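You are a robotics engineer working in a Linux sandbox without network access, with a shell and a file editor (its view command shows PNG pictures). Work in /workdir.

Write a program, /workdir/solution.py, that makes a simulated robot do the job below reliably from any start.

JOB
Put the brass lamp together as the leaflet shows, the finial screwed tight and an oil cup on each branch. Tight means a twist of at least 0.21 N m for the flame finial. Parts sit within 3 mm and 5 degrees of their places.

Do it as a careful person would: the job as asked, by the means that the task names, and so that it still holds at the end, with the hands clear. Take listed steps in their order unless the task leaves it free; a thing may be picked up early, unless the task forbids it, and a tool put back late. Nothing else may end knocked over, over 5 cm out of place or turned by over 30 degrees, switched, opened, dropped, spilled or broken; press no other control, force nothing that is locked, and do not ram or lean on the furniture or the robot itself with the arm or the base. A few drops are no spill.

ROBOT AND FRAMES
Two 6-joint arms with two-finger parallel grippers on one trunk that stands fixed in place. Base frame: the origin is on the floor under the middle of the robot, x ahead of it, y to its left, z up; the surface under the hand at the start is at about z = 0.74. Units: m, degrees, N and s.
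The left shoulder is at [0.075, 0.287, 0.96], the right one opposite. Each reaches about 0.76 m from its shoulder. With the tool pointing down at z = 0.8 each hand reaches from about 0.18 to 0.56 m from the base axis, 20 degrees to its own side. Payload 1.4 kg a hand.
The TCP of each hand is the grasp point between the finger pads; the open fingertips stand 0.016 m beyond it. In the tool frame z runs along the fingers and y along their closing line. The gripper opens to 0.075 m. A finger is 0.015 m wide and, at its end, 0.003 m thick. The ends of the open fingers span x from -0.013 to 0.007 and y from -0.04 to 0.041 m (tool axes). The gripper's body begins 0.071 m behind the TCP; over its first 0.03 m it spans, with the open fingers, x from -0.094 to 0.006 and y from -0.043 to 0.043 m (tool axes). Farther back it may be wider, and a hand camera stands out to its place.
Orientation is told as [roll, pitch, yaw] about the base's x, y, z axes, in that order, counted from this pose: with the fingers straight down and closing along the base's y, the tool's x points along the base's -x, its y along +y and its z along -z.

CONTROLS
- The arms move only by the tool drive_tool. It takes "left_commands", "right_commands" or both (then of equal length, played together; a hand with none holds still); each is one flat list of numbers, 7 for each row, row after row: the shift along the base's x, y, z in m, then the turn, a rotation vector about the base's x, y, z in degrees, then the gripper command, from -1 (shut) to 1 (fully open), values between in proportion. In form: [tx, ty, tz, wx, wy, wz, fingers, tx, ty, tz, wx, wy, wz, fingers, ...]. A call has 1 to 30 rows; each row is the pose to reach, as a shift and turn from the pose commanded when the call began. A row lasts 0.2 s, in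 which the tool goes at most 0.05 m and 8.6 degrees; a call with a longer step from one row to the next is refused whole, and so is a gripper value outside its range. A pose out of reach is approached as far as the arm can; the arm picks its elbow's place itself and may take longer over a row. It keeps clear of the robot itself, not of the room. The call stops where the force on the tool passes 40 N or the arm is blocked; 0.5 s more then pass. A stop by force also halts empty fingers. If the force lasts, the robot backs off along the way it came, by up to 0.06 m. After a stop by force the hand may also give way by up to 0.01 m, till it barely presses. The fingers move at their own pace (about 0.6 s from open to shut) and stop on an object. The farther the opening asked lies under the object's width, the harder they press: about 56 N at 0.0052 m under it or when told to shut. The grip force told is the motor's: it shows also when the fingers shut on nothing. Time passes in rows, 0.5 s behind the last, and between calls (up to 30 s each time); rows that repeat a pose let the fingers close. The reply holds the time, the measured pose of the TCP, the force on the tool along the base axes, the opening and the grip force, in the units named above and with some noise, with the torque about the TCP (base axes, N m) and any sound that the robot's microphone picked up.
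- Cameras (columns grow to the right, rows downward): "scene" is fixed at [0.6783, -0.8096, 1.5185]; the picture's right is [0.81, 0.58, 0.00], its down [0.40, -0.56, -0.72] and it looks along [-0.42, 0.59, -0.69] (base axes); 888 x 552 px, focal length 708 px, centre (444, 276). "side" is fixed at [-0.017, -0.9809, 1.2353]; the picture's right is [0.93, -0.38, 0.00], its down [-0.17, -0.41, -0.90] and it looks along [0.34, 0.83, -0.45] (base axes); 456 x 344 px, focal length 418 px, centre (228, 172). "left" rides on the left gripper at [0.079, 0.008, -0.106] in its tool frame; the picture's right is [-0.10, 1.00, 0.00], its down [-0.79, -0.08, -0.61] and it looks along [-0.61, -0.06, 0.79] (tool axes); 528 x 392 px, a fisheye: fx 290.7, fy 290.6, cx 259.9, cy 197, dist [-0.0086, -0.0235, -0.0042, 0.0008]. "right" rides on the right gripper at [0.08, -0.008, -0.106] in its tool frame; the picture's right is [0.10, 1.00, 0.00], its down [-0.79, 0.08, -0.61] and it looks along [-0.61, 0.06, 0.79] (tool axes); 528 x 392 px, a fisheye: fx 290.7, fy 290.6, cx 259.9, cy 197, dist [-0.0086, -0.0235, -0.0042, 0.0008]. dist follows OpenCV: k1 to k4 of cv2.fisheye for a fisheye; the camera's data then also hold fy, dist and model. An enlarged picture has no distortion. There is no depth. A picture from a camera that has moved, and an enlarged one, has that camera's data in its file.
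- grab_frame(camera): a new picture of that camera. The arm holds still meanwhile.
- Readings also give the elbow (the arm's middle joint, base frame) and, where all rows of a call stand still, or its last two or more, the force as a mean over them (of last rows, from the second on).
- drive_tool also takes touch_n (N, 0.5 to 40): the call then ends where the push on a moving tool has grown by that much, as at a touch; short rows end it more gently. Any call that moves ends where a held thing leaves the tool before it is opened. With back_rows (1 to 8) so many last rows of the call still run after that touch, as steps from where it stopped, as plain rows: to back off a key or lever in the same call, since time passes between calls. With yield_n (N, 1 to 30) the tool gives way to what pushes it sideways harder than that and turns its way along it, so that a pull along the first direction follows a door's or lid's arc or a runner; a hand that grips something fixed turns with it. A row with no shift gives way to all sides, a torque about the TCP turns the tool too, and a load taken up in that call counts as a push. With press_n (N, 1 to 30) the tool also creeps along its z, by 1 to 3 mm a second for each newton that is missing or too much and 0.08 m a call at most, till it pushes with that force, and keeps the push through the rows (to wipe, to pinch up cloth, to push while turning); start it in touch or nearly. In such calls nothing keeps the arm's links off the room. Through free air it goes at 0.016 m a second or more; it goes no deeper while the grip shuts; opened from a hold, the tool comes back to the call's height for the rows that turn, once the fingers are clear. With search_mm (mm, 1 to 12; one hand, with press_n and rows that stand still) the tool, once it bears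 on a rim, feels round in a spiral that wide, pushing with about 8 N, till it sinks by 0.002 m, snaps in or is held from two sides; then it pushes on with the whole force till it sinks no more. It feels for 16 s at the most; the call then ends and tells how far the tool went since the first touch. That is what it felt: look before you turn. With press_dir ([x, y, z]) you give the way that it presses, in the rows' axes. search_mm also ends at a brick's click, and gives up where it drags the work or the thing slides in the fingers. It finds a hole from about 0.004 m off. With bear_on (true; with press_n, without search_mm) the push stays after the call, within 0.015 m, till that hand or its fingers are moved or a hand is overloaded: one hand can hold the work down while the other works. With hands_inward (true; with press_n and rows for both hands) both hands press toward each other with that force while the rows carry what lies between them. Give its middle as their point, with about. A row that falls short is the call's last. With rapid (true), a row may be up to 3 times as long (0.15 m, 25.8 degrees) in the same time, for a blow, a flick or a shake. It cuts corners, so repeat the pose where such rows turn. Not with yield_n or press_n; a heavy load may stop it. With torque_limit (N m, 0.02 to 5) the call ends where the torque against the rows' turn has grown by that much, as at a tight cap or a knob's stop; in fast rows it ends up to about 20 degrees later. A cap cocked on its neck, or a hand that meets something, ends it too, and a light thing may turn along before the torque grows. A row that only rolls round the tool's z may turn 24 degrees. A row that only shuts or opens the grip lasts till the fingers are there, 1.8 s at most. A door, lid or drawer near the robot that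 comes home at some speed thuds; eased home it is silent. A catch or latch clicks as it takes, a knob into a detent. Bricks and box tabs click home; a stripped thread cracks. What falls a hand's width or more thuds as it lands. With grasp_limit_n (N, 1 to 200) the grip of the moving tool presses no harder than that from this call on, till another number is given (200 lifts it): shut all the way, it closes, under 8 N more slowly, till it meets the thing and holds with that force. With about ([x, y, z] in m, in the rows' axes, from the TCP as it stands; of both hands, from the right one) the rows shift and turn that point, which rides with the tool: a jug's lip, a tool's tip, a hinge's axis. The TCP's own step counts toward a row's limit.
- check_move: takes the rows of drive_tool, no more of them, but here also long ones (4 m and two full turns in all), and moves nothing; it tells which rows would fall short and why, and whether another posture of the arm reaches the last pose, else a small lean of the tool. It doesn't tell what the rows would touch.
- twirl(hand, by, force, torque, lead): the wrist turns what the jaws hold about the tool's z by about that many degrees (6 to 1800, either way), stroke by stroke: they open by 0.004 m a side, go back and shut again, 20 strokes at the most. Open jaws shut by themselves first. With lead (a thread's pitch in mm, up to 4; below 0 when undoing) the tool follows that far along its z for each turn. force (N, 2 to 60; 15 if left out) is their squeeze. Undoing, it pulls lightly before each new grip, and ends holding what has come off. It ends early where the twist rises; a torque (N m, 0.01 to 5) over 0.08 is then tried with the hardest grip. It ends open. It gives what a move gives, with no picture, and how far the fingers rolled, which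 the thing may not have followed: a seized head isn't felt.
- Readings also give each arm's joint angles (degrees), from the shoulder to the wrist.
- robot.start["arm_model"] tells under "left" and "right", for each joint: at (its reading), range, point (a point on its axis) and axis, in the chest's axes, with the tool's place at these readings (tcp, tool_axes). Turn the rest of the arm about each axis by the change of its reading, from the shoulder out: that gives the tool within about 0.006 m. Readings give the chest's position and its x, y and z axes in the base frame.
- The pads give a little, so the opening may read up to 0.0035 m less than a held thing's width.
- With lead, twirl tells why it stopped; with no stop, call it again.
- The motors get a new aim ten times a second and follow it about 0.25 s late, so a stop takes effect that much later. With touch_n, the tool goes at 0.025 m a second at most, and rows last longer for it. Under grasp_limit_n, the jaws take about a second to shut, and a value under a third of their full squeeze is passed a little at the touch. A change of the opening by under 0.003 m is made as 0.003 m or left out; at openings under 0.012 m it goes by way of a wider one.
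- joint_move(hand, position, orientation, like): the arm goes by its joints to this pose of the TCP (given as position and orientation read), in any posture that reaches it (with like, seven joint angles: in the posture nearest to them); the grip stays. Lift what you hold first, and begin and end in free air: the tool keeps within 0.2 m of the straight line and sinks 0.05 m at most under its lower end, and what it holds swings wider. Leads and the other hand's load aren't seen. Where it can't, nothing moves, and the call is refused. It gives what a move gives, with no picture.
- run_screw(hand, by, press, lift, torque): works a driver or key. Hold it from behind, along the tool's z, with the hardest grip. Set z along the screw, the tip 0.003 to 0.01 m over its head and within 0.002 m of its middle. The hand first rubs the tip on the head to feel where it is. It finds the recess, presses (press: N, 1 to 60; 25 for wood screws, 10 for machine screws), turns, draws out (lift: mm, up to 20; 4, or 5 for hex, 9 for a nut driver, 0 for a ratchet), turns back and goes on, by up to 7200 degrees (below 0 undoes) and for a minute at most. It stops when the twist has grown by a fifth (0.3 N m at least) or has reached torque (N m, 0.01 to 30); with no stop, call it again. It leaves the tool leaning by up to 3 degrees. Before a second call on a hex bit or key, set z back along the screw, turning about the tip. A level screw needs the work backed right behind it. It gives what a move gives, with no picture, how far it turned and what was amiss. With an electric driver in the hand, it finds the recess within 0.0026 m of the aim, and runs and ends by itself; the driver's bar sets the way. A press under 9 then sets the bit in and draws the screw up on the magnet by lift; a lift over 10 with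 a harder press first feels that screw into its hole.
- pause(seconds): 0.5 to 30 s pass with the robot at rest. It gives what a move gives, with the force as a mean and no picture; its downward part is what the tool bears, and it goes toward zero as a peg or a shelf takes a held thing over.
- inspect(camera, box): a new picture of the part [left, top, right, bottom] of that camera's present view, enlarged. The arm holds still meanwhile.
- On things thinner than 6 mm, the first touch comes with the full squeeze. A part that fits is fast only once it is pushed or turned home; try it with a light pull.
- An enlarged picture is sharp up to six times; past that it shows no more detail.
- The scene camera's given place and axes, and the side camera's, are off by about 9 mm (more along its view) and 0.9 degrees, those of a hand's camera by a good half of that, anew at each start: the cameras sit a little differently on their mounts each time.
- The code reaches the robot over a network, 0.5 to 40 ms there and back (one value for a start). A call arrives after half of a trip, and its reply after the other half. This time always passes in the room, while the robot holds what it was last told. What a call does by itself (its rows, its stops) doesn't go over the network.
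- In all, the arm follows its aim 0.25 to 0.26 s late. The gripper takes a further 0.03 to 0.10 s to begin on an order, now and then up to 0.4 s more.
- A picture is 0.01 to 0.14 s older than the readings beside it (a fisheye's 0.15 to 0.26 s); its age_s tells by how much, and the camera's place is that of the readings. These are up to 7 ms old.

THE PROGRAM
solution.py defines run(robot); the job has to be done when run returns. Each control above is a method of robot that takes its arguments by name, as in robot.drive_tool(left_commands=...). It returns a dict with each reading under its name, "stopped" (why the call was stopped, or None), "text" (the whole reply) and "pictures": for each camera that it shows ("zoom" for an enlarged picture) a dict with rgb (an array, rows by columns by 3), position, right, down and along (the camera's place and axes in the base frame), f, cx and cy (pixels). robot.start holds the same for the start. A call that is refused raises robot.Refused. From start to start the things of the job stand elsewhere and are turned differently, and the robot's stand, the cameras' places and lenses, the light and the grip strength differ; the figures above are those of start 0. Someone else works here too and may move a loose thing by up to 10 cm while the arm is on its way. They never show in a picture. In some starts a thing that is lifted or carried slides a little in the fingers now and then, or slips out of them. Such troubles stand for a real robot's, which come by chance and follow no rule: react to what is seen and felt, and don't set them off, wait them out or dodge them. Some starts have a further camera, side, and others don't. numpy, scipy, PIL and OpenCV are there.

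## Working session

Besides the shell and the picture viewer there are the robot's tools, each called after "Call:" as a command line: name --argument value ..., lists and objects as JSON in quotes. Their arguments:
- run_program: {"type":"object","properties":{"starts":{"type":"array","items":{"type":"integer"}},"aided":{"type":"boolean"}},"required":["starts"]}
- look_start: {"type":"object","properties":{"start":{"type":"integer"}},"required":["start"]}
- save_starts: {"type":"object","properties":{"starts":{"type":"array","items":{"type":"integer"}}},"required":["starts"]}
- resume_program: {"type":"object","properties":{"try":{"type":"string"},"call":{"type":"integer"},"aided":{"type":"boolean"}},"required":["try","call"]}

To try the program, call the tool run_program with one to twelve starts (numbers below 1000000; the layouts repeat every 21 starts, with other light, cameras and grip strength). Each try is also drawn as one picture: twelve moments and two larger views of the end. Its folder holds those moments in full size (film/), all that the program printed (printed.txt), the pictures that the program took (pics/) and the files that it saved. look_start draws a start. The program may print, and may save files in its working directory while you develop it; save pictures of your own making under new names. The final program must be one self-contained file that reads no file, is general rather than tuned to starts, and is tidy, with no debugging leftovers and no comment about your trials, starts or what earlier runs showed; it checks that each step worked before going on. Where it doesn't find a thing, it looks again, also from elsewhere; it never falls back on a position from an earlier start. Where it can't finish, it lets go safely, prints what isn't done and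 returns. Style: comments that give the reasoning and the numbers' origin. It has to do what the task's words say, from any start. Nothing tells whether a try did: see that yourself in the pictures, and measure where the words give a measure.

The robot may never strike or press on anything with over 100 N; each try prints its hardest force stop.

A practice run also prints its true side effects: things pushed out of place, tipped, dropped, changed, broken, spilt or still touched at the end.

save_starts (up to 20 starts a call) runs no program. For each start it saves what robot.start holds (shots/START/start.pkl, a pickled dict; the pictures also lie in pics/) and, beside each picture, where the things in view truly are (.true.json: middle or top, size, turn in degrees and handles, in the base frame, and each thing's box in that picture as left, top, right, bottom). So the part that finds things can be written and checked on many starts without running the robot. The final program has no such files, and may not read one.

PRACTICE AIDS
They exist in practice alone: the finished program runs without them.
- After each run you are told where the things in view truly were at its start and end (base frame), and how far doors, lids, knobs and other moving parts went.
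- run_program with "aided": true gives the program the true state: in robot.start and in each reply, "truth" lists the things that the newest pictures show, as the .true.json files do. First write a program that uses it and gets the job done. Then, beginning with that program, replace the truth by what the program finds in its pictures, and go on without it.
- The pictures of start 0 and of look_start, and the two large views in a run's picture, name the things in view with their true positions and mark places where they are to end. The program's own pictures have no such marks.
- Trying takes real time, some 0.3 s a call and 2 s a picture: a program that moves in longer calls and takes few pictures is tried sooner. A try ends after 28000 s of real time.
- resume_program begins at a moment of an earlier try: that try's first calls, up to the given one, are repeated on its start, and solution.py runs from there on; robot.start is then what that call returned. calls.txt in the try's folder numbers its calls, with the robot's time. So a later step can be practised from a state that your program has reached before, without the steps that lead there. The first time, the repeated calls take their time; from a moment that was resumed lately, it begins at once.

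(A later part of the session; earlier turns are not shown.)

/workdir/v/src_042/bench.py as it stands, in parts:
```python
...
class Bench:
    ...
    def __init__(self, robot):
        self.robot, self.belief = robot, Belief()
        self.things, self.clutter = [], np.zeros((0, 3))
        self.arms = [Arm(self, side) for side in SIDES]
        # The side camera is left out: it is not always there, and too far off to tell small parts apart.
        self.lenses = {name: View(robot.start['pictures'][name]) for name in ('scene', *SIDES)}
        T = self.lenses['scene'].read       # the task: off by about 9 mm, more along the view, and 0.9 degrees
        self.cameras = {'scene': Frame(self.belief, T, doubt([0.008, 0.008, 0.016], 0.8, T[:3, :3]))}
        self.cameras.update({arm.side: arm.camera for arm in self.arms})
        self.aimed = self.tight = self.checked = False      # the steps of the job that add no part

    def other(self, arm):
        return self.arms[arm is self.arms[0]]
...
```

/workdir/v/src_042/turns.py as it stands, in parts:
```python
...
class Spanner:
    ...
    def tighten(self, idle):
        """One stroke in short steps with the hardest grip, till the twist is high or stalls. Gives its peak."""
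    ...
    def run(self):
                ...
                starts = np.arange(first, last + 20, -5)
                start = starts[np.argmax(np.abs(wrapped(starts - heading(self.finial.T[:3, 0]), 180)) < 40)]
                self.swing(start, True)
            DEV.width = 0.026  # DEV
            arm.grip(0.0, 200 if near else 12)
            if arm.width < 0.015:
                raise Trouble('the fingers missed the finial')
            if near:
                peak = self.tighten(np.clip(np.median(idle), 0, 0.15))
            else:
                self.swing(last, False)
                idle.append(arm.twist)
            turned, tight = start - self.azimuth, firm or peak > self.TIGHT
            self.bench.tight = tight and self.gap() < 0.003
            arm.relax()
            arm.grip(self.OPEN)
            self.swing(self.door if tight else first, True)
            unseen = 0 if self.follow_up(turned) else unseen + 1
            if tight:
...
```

```bash
cd /workdir && cat src/finding.py
```

```text
from moves import *


# --- Finding things ------------------------------------------------------------------------------------------

AREA = np.array([[0.15, -0.85], [0.9, 0.85]])       # the part of the table that is searched
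PLACES = np.array([(x, y, TABLE) for x in np.arange(0.26, 0.58, 0.015) for y in np.arange(-0.54, 0.55, 0.015)])  # in easy reach
LANDMARKS = ('foot', 'dish', 'bowl')
BAND = 0.004        # m: the strip round an outline that tells what a thing stands against


def on_level(view, px, height=0.0):
    """Where the rays of the pixels come down to that height over the table."""
    C = view.camera.T
    d = view.rays(px) @ C[:3, :3].T
    return C[:3, 3] + d * ((TABLE + height - C[2, 3]) / np.minimum(d[..., 2], -0.05))[..., None]


def pixels(view, points):
    return view.project(apply(inv(view.camera.T), points))


def tints(rgb):
    """How brassy, how red and how light a colour is, as logarithms, so that light and cast only shift them."""
    return np.stack([brassiness(rgb), np.log((rgb[..., 0] + 5) / (rgb[..., 1] + 5)), np.log(rgb[..., 1] + 5)])


class Chart:
    """What a picture shows where, going by its colours against those of the table."""

    def __init__(self, bench, view, table=None):
        self.bench, self.view, self.back = bench, view, inv(view.camera.T)
        colours = tints(view.level(0))
        if table is None:
            X = np.array([(x, y, TABLE) for x in np.arange(0.33, 0.65, 0.01) for y in np.arange(-0.6, 0.6, 0.01)])
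            found = np.array([self.at(c, X[~bench.screen(view.camera)(view.camera.T[:3, 3], X)]) for c in colours])
            table = np.median(np.c_[found[:, found[2] > 3], [0.08, 0.3, 4]], axis=1)
        self.table = table
        yellow, red, light = colours - table[:, None, None]
        # Measured against the table: brass is 0.6 yellower, the block 0.15 yellower and as much less red.
        self.brass, self.white, self.dark = yellow > 0.3, (light > 0.55) & (yellow < 0.2), np.clip(-light - 0.3, 0, 1)
        self.wood = np.clip(np.minimum(2 * yellow, yellow - red), -0.1, 0.3) * ~self.brass * ~self.white
        self.bare, self.paper = (np.abs(yellow) < 0.2) & (np.abs(red) < 0.13) & (np.abs(light) < 0.5), None

    def at(self, image, points):
        return sample(image, self.view.project(apply(self.back, points)))

    def open(self, step, margin=0.0025):
        """The pixels whose rays reach the table clear of the arms and of all things found, tried at every step-th."""
        view = self.view
        X = on_level(view, np.stack(np.meshgrid(np.arange(0, view.w, step), np.arange(0, view.h, step)), -1) + step // 2)
        free = ((X[..., :2] > AREA[0]) & (X[..., :2] < AREA[1])).all(-1)
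        hidden = self.bench.screen(view.camera, self.bench.loose('block')[0], margin=margin)
        free[free] = np.concatenate([~hidden(view.camera.T[:3, 3], part) for part in np.array_split(X[free], 16)])
        return np.repeat(np.repeat(free, step, 0), step, 1)[:view.h, :view.w]

    def remainder(self):
        """Blank out all that is accounted for. Unlike the floor, the leaflet is white with brass printed on it."""
        free, self.back = self.open(4, 0.003), inv(self.view.camera.T)
        self.white, self.wood, self.dark = self.white * free, self.wood * free, self.dark * free
        ink = self.brass & free & (cv2.blur(self.white.astype(np.float32), (15, 15)) > 0.4)
        self.paper = self.white * np.minimum(cv2.blur(ink.astype(np.float32), (71, 71)) / 0.02, 1)
        self.paper -= 0.7 * (free & ~self.white & ~self.brass)
        return self


def stencils(kind):
    """Groups of points on and round the block or the leaflet, each with the colour it should or should not have."""
    def patch(xs, ys, z):
        return np.array([(x, y, z) for x in xs for y in ys]) / 1000

    if kind == 'block':     # its four holes stand in a row, 45 mm apart
        across, along, holes = np.linspace(-36, 36, 4), np.linspace(-84, 84, 7), np.linspace(-67.5, 67.5, 4)
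        rim = [patch(*side, 9) for s in (1, -1) for side in (([64 * s], along), (across, [110 * s]))]
        return [(patch(across, along, 18), 'wood', 4), (np.vstack(rim), 'wood', -3),
                (patch([-30, -25], np.r_[holes - 2, holes + 2], 18), 'dark', 1), (patch([-27], [-45, 0, 45], 18), 'dark', -1)]
    lean, along, up = turn([0, 1, 0], 30), np.linspace(-200, 200, 11), (20, 45, 70)
    return [(np.vstack([patch([0], along, z) for z in (12, 70, 140)]) @ lean.T, 'paper', 2),
            (patch([0], along, 10) @ lean.T, 'paper', 0.7), (patch([-6, -16], along, 0), 'white', -0.7),
            *((np.vstack([patch([0], [204 * s], z) for z in up]) @ lean.T, 'paper', 0.25) for s in (1, -1)),
            *((np.vstack([patch([0], [218 * s], z) for z in up]) @ lean.T, 'white', -0.15) for s in (1, -1))]


def find_fixture(thing, charts, nearest):
    """Try the block or the leaflet at all places beyond an x and at all turns, then ever more finely."""
    places = np.array([(x, y, TABLE) for x in np.arange(nearest, 0.9, 0.02) for y in np.arange(-0.6, 0.6, 0.02)])
    poses = pose(turn(UP, np.arange(-180, 180, 15.0) / (1 if thing.kind == 'block' else 6))[:, None], places).reshape(-1, 4, 4)
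    draw = np.random.default_rng(0)
    for scatter in (0.01, 0.007, 0.004, 0.002, 0.001, 0):
        score = sum(weight * np.concatenate([chart.at(getattr(chart, colour), apply(part, points)).mean(1)
                                             for part in np.array_split(poses, 10)])
                    for chart in charts for points, colour, weight in stencils(thing.kind))
        poses = np.repeat(poses[np.argsort(-score)[:250]], 30, 0)
        yaws = draw.normal(0, 400 * scatter, len(poses))
        poses = poses @ pose(turn(UP, yaws), draw.normal(0, scatter, (len(poses), 3)) * [1, 1, 0])
    log('fixture', thing.kind, score.max(), poses[0][:3, 3] * 100, heading(poses[0][:3, 0]))  # DEV
    if score.max() > 1:     # about what one clear view gives
        thing.frame.put(poses[0], resting(0.005, 2))
        thing.lost = False


def settle_on(bench, view, guesses, need):
    """Fit each guess (thing, pose, doubt, bonus) and keep the best, if it is good enough."""
    best, before = (need, None), [(thing, thing.T) for thing, *_ in guesses]
    for thing, T, cov, bonus in guesses:
        if thing.refuted is not None and norm((T - thing.refuted)[:3, 3]) < 0.015 and angle(T[2, :3], thing.refuted[2, :3]) < 15:
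            bonus -= 0.08
        thing.frame.put(T, cov)
        # The guess is made from this very picture, so the camera's own doubt matters only for the table's place.
        table = bench.belief.spread(thing.frame, view.camera, T[:3, 3])
        trace = Trace(view, view.camera.T, thing.shape, T, table, bench.screen(view.camera, thing))
        if trace.refine((0.005, 0.003)) > need - 0.25:
            trace.refine((0.002, 0.001))
        if trace.worth + bonus > best[0] - 0.12:
            trace = trace.polished()
        if trace.share > 0.45 and trace.worth + bonus > best[0]:
            best = trace.worth + bonus, thing, trace, cov
        log('      guess', thing.kind, T[2, :3], heading(T[:3, 0]), bonus, trace.worth, trace.share)  # DEV
    for thing, T in before:
        thing.frame.put(T, resting(0.01, 10))
    if best[1]:
        _, thing, trace, cov = best
        show(trace, thing.kind + '!', 0)  # DEV
        thing.frame.put(trace.guess, cov + resting(0.1, 0))
        bench.accept(trace, thing.frame)
        thing.lost, thing.fitting = False, None
        DEV.found(bench, thing, view)  # DEV
    return bool(best[1])


def identify(bench, chart, at):
    """Tell which lost part makes the brass round a point of an enlarged picture, by its outline, and place it."""
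    view, found = chart.view, []
    scale = norm(at - view.camera.T[:3, 3]) / view.f / 0.0012        # shrunk to 1.2 mm a pixel
    signed = (2 * chart.brass - 1).astype(np.float32) * chart.open(6)
    image = cv2.resize(signed, None, fx=scale, fy=scale, interpolation=cv2.INTER_AREA)
    pad, middle = 70, pixels(view, at)
    image, band = np.pad(image, pad), np.ones((2 * int(BAND / 0.0012) + 1,) * 2, np.uint8)
    for kind in {thing.kind for thing in bench.lost()}:
        thing = min((t for t in bench.lost() if t.kind == kind), key=lambda t: norm(t.centre - at))
        shape, mine = thing.shape, []
        for rest in RESTS[kind] + FALLEN.get(kind, []) * thing.seen:
            period = 360 if abs(rest[0][2]) < 1 or kind in LYING else SYMMETRY.get(kind, 1)
            for R in turn(UP, np.arange(0, period, 6.0 if period == 72 else 12.0)):
                T = laid(kind, rest, R, at)
                if kind in TWO_ENDED and T[0, 2] > 0.01:    # the near end counts as the top: the hand comes from there
                    continue
                height = apply(T, shape.centre)[2] - TABLE
                px = pixels(view, apply(laid(kind, rest, R, on_level(view, middle, height)), shape.pts)) * scale
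                corner = px.min(0) - len(band)
                px = ((px - corner) * 16).astype(np.int32)
                inside = np.zeros(px.max(0)[::-1] // 16 + len(band), np.uint8)
                for hull in shape.hulls:
                    cv2.fillConvexPoly(inside, cv2.convexHull(px[hull]), 1, cv2.LINE_8, 4)
                around = cv2.dilate(inside, band) - inside
                if all(np.less(inside.shape, image.shape)):
                    kernel = (inside / inside.sum() - 0.6 * around / around.sum()).astype(np.float32)
                    _, score, _, place = cv2.minMaxLoc(cv2.matchTemplate(image, kernel, cv2.TM_CCORR))
                    place = on_level(view, middle + (np.array(place) - pad - corner) / scale, height)
                    loose = rest != UPRIGHT
                    cov = resting(0.003, 6 * (period > 1)) + doubt(0.0015, 5) * loose
                    # A part's underside has fewer marks to miss than its top, so it has to fit clearly better.
                    mine.append((thing, laid(kind, rest, R, place), cov, 0.3 * (score - 1.5) - 0.05 * (rest not in RESTS[kind])))
        found += sorted(mine, key=lambda guess: -guess[3])[:8]
    found = sorted(found, key=lambda guess: -guess[3])[:16]
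    return settle_on(bench, view, [guess for guess in found if guess[3] > max(found[0][3] - 0.1, -0.22)], 0.62)


def review(bench, chart):
    """Give up as lost any loose part that should show in the picture and does not."""
    view = chart.view
    for thing in bench.things:
        if not (thing.lost or thing.fitted or thing.kind in FIXTURES or thing.frame.parent):
            X = thing.skin()[::10]
            X = X[chart.at(view.rgb.max(2), X) > 0]
            X = X[~bench.screen(view.camera, thing, margin=0.004)(view.camera.T[:3, 3], X)]
            thing.lost = len(X) > 0.06 * len(thing.skin()) and chart.at(chart.brass, X).mean() < 0.3
            if thing.lost: log('MISSING', thing.kind, view.name, thing.centre * 100)  # DEV


def anchor(bench, camera):
    """Correct a camera's pose by a few things that are known; false if it stays too unsure to go by.

    While it is unsure, only things that are too large to be mistaken will do."""
    def sure(thing):
        return np.trace(bench.belief.spread(thing.frame, bench.cameras[camera], thing.centre)[:3, :3]) < 0.012 ** 2

    known = sorted((t for t in bench.things if not t.lost and t.kind not in FIXTURES), key=lambda t: -t.shape.radius)
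    if not any(thing.kind in LANDMARKS for thing in known):
        for thing in known:
            thing.lost = True
        return True
    marks = 0
    for thing in known:
        if marks < 4 and (thing.kind in LANDMARKS or sure(thing)):
            marks += bool(glance(bench, camera, thing, 0.7))
    log('SURVEY', camera, marks)  # DEV
    return marks > 0 or sure(known[0])


def survey(bench, camera):
    """Look for all lost parts in one camera's view. Gives its chart in a list, if it could be used."""
    if not anchor(bench, camera):
        return []
    view = bench.snap(camera)
    chart = Chart(bench, view)
    review(bench, chart)
    left = chart.brass & chart.open(3)
    for _ in range(30):
        count, labels, stats, middles = cv2.connectedComponentsWithStats(left.astype(np.uint8))
        at = on_level(view, middles, 0.012)
        size = norm(at - view.camera.T[:3, 3]) / view.f
        area = stats[:, 4] * size ** 2 * (np.arange(count) > 0)
        k = area.argmax()
        if area[k] < 0.00015 or not bench.lost():
            break
        blob = labels == k
        around = (cv2.dilate(blob.astype(np.uint8), np.ones((9, 9))) > 0) & ~blob
        # Brass with white all round it is printed on the leaflet, or lies beyond the table.
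        zoom = chart.white[around].mean() < 0.5 and bench.snap(camera, at[k], norm(stats[k, 2:4]) * size[k] / 2 + 0.012)
        log('   blob', at[k] * 100, area[k] * 1e6, bool(zoom))  # DEV
        if zoom and DEV.dump: DEV.keep(bench, zoom, chart.table, at[k])  # DEV
        if zoom and identify(bench, Chart(bench, zoom, chart.table), at[k]):
            x, y = np.nonzero(left.T)
            left[y, x] = ~bench.screen(view.camera, bench.loose('block')[0], margin=0.0025)(
                view.camera.T[:3, 3], on_level(view, np.column_stack([x, y])))
        else:
            left &= ~blob
    DEV.keep(bench, view)  # DEV
    return [chart]


# Poses of the left hand from which its camera overlooks the table: x, y, azimuth and tilt. They are
# 0.28 m over the table, so 0.06 m over the rod, and at the right they are mirrored.
LOOKOUTS = [(0.32, 0.13, -20, 15), (0.31, 0.45, 30, 12), (0.46, 0.2, 0, 22), (0.45, 0.47, 15, 20), (0.24, 0.25, -50, 12)]


def look_from(bench, arm, x, y, azimuth, tilt):
    s = -MIRROR[arm.side]
    try:
        park(bench, bench.other(arm))
        arm.grip(0.075)
        travel(bench, arm, pose(tilted(azimuth * s, tilt), [x, y * s, 1.02]))
    except Trouble:     # wherever the hand has got to, it sees something
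        arm.relax()
    return survey(bench, arm.side)


def find_all(bench):
    """Find whatever part is lost: in the scene camera's view, then from ever more places with the hands'."""
    for thing in bench.lost():
        if thing.fitting:       # it was last on its way to the lamp, and may have got there
            thing.fitting.confirm(thorough=True)
    strays = [thing for thing in bench.lost() if thing.seen]
    if bench.lost():
        for arm in bench.arms:
            park(bench, arm)
        survey(bench, 'scene')
    for thing in strays:
        if not thing.lost:      # from far off, a part that has tumbled may pass for upright
            arm = bench.nearest(thing)
            face(bench, arm, thing.centre, whole(thing))
            thing.lost = True
            survey(bench, arm.side)
    arms = sorted(bench.arms, key=lambda arm: sum(norm(SHOULDER[arm.side] - thing.centre) for thing in bench.lost()))
    for place in LOOKOUTS:
        for arm in arms:
            if bench.lost():
                look_from(bench, arm, *place)
            if bench.lost():
                survey(bench, 'scene')
    if bench.lost():
        raise Missing('not found: ' + ', '.join(thing.kind for thing in bench.lost()))


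def firm_ground(bench, charts):
    """The edges of a stretch that is surely table: between the parts and the patches that show its bare colour."""
    bare = np.any([chart.at(chart.bare, PLACES[:, None] + circle(0.025, 0, 12)).all(1) for chart in charts], 0)
    parts = [thing.centre for thing in bench.things if thing.kind not in FIXTURES]
    return ConvexHull(np.vstack([*parts, PLACES[bare]])[:, :2]).equations


def get_ready(bench):
    """Raise the hands, calibrate their cameras, and find all things. Till then the hands keep above the rod."""
    kinds = ['foot', *ORDER, *FIXTURES]
    bench.things = [Thing(bench, kind, pose(p=[0.45, 0, 0]), resting(0.1, 0)) for kind in kinds]
    for arm in bench.arms:
        lean = turn(np.cross(arm.T[:3, 3] - SHOULDER[arm.side], UP), 15)
        arm.follow([pose(lean @ arm.T[:3, :3], [*arm.T[:2, 3], 1.02])])
    bench.clutter = np.array([(x, y, TABLE + ROD) for x in np.arange(0.2, 0.8, 0.02) for y in np.arange(-0.7, 0.7, 0.02)])
    for arm in bench.arms:
        park(bench, arm)
    for arm in bench.arms:
        bench.calibrate(arm)
    survey(bench, 'scene')
    charts = [chart.remainder() for arm in bench.arms for chart in look_from(bench, arm, *LOOKOUTS[0])]
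    park(bench, bench.arms[1])
    charts += [chart.remainder() for chart in survey(bench, 'scene')]
    find_all(bench)
    foot, = bench.loose('foot')
    find_fixture(bench.loose('block')[0], charts, 0.25)
    find_fixture(bench.loose('leaflet')[0], charts, foot.T[0, 3] + 0.08)     # it stands behind the work
    foot.fitted, bench.clutter = True, np.zeros((0, 3))
    for thing in bench.things:
        thing.seen = True
    bench.ground = firm_ground(bench, charts)
```

```bash
cd /workdir && grep -n -i -E "trial|\bruns?\b.*show|earlier run|start [0-9]|practice|debug|TODO|tried|in tests|seen in|measured|check_move shows" solution.py | cut -c1-190; echo; grep -n "print(" solution.py; grep -n -E "open\(|pickle|import " solution.py; cat src/dims.py | cut -c1-135
```

```text
5:parts, the cameras and the hands. Before a part is lowered, it and its seat are measured in the same pictures.
783:                trial = copy.copy(self)
785:                    trial.shift(by)
786:                trial.refine((0.002, 0.001) if near and not starts else (0.003, 0.002, 0.001))
787:                best = trial if trial.worth > best.worth else best
797:                trial, ray = copy.copy(best), best.T[:3, 3] - self.camera[:3, 3]
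799:                trial.T = nudged(best.T, jolt + np.r_[ray, 0, 0, 0] * draw.normal(0, 0.015))
800:                trial.refine((0.0015, 0.001))
801:                best = trial if trial.worth > best.worth else best
880:PLAY = doubt(0.0008, 0.2)      # what changes from move to move: twice the scatter seen in free air
898:    """Degrees by which the links bend under their own weight, unseen by the motors; measured likewise."""
908:    # Degrees by which each link is measured to trail its aim. In the first joint, which no weight holds to one
911:    STIFFNESS = np.radians([80, 80, 80, 10, 10, 10])    # N m a degree, measured: 3 N bend the arm by 0.02 m
1124:        # check_move shows that the robot keeps about 0.04 m from its plate and 0.015 m from its upper arm.
2439:        # Measured against the table: brass is 0.6 yellower, the block 0.15 yellower and as much less red.
2448:        """The pixels whose rays reach the table clear of the arms and of all things found, tried at every step-th."""

2963:            print(f'Mishap in {name}: {trouble}.')
2974:        print(f'Cannot go on: {trouble}.')
2978:    print('Not done: ' + ', '.join(left) + '.' if left else 'The lamp is together and its finial is tight.')
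9:import copy
10:from collections import Counter
11:from contextlib import contextmanager, suppress
12:from functools import partial
14:import cv2
15:import numpy as np
16:from scipy.linalg import block_diag
17:from scipy.spatial import ConvexHull, cKDTree
18:from scipy.spatial.transform import Rotation
2447:    def open(self, step, margin=0.0025):
2458:        free, self.back = self.open(4, 0.003), inv(self.view.camera.T)
2530:    signed = (2 * chart.brass - 1).astype(np.float32) * chart.open(6)
2601:    left = chart.brass & chart.open(3)
# --- The drawn shapes ----------------------------------------------------------------------------------------

# All in mm, fitted to the outlines in enlarged pictures. Pairs are radius and height of a turned profile,
# from the bottom up, unless told otherwise. A part with a bore has that as its last pair.
DIMS = {
    'foot': [(74.7, 2.3), (74.89, 6.68), (64.0, 8.0), (61.0, 11.0), (60.01, 15.62), (48.25, 20.61), (34.14, 26.34),
             (19.0, 32.0), (19.0, 36.0), (22.48, 37.03), (21.05, 40.52)],
    'rod': [(3.97, 41.0), (3.98, 205.0), (3.97, 205.2), (3.8, 217.31), (2.93, 219.0)],
    # The pan, then the hub in it.
    'dish': [(10.0, 0.0), (27.0, 1.6), (41.0, 4.6), (49.94, 10.5), (50.07, 11.01), (12.0, 19.0), (11.0, 20.0),
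             (4.48, 20.0)],
    # Of the stems and the bead, the lower half.
    'stout': [(10.46, 0.0), (11.48, 1.69), (9.9, 4.91), (7.25, 7.48), (11.09, 9.63), (10.05, 10.93), (16.59, 14.87),
              (19.36, 17.52), (4.52, 40.0)],
    'slim': [(10.47, 0.0), (11.48, 1.68), (8.04, 7.71), (7.9, 9.88), (11.04, 12.0), (8.74, 13.87), (11.25, 18.67),
             (13.19, 22.27), (4.52, 50.0)],
    'bead': [(9.88, 0.0), (13.37, 1.97), (14.94, 5.01), (14.91, 7.0), (4.56, 14.0)],
    # The disc; the radii between which a socket lies; a socket's half width, and the bore.
    'ring': [(28.99, 18.0), (12.14, 24.8), (4.83, 4.52)],
    # The long rows are five-pointed rims: a height, and the radii from a point to the notch beside it.
    'bowl': [(12.0, 0.0), (30.8, 3.0), (8.7, 42.5, 42.4, 38.8, 37.6, 37.2), (16.3, 51.7, 51.4, 45.1, 43.3, 43.3),
             (12.0, 25.0), (11.0, 26.0), (4.46, 26.0)],
    'cup': [(11.61, 0.0), (12.21, 0.61), (8.72, 6.55), (8.38, 10.02), (15.78, 12.91),
            (16.14, 18.5, 19.59, 18.91, 18.99, 17.5), (28.0, 25.07, 24.86, 22.39, 21.48, 21.6), (3.8, 0.0)],
    'finial': [(11.65, 0.0), (13.06, 1.35), (12.85, 9.94), (7.67, 14.34), (6.08, 16.29), (5.88, 20.66),
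               (6.5, 19.21), (15.14, 29.41), (15.51, 33.55), (10.54, 45.83), (0.83, 58.39),     # the flat flame
               (3.0, 0.6), (4.47, 0.0)],                        # its half thickness and its bevel; the bore
    'branch': [(5.91, 4.39, 16.0), (-3.83, 9.8, 5.78, 16.44),   # the tenon and the block over it
               (4.98,), (3.87, 14.08), (10.59, 25.03), (15.86, 26.89), (26.6, 25.51), (36.23, 8.67),
               (45.08, 7.28), (54.52, 8.06), (59.06, 13.95),    # the tube: its radius, and x, z along it
               (59.91,), (6.0, 16.71), (9.93, 19.62), (9.95, 21.72), (3.97, 28.61), (2.6, 30.66),   # x; collar and pin
               (19.79, 15.34, 6.99, 1.42)],                     # the eye: x, z, radius and half thickness
    # Cuts across a finger, in tool axes: z, x of the front and the back, y of the inner face, and the
    # thickness at the front and the back.
    'finger': [(16.0, 4.79, -4.66, 0.0, 1.8, 1.8), (14.4, 6.33, -6.33, -0.24, 2.72, 2.31),
               (-12.92, 6.59, -30.9, 0.69, 6.58, 4.0), (-35.0, 6.9, -52.97, 1.97, 14.29, 6.0),
               (-56.0, 8.22, -85.0, 2.88, 20.8, 10.0)],
}
```

```bash
cd /workdir && tools/ed <<'E'
sub('bench.py',('''        self.aimed = self.tight = self.checked = False      # the steps of the job that add no part
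''','''        self.aimed = self.tight = self.checked = False      # the steps of the job that add no part
        self.twist = 0.0        # N m: the most that the finial has taken
'''))
sub('turns.py',('''                peak = self.tighten(np.clip(np.median(idle), 0, 0.15))
''','''                peak = self.tighten(np.clip(np.median(idle), 0, 0.15))
                self.bench.twist = max(self.bench.twist, peak)
'''))
sub('main.py',('''    print('Not done: ' + ', '.join(left) + '.' if left else 'The lamp is together and its finial is tight.')
''','''        print(f'Not done: {", ".join(left)}.')
    else:
        print(f'The lamp is together, and its finial is tight at {bench.twist:.2f} N m.')
'''))
sub('space.py',('''        # check_move shows that the robot keeps about''','''        # By its own checks, the robot keeps about'''))
E
cat src/main.py; cat tools/slips.py tools/tw.py; cp tools/sol_full.py solution.py; df -h /workdir | tail -1; du -sh runs
```

```text
from job import *


def run(robot):
    bench = Bench(robot)
    DEV.bench = bench  # DEV
    try:
        get_ready(bench)
        assemble(bench)
    except Trouble as trouble:
        print(f'Cannot go on: {trouble}.')
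    left = [name for name, _ in steps_left(bench)]
    if left:
        recover(bench)
        print(f'Not done: {", ".join(left)}.')
    else:
        print(f'The lamp is together, and its finial is tight at {bench.twist:.2f} N m.')
import glob,re,sys
for run in sys.argv[1:]:
  for f in sorted(glob.glob(f'/workdir/runs/{run}_start*/log.txt')):
    L=open(f).read().split('\n')
    for i,l in enumerate(L):
        if 'held thing left' in l or 'not in the fingers' in l:
            prev=[x for x in L[:i] if re.search('PLAN|closed|in hand|face|off |sink|lowered|put down|lift',x)]
            kind=[x for x in L[:i] if re.search('PLAN|RELAY',x)][-1].split()[2]
            phase=prev[-1].split()[1:3]
            ent=[x for x in L[i-2:i] if 'ENTERING' in x]
            nxt=next((j for j in range(i,len(L)) if 'FOUND '+kind in L[j]),None)
            best=''
            if nxt:
                g=[]
                for x in L[nxt-1::-1]:
                    if 'guess' in x: g.append(x)
                    elif 'blob' in x: break
                g=[(float(x.split()[-2])+float(x.split()[-3]),re.search(r'\[.*\]',x).group()) for x in g if kind in x]
                best=(max(g)[1] if g else '')+L[nxt].split('at')[-1]
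            print(f.split('/')[-2],l.split()[0],kind,re.search(r'row \d+',l).group() if 'row' in l else 'late',phase,ent[0].split('False')[-1][:24] if ent else '',best)
import sys,glob
for f in sorted(sum((glob.glob('/workdir/runs/%s*/log.txt'%a) for a in sys.argv[1:]),[])):
    print('==',f.split('/')[-2]); out=''; tw=[]; on=False
    for l in open(f):
        w=l.split()
        if len(w)<2: continue
        if w[1]=='spanner': out+='\n%s %s | '%(w[0],' '.join(w[2:])); on=True
        elif w[1]=='twist': tw.append('%d'%round(100*float(w[3])))
        elif w[1]=='stroke' and on:
            out+=('['+' '.join(tw)+']' if tw else '')+'%s%s '%(w[4],'' if w[3]=='1' else '*'+w[3]); tw=[]
        elif w[1]=='TROUBLE' and on: out+=('['+' '.join(tw)+']' if tw else '')+' !%s %s'%(w[0],' '.join(w[2:])[-60:]); tw=[]
        elif w[1]=='PLAN': on=False
    print(out[1:900])
/dev/vda        252G   29G   53G  35% /
27G	runs
```

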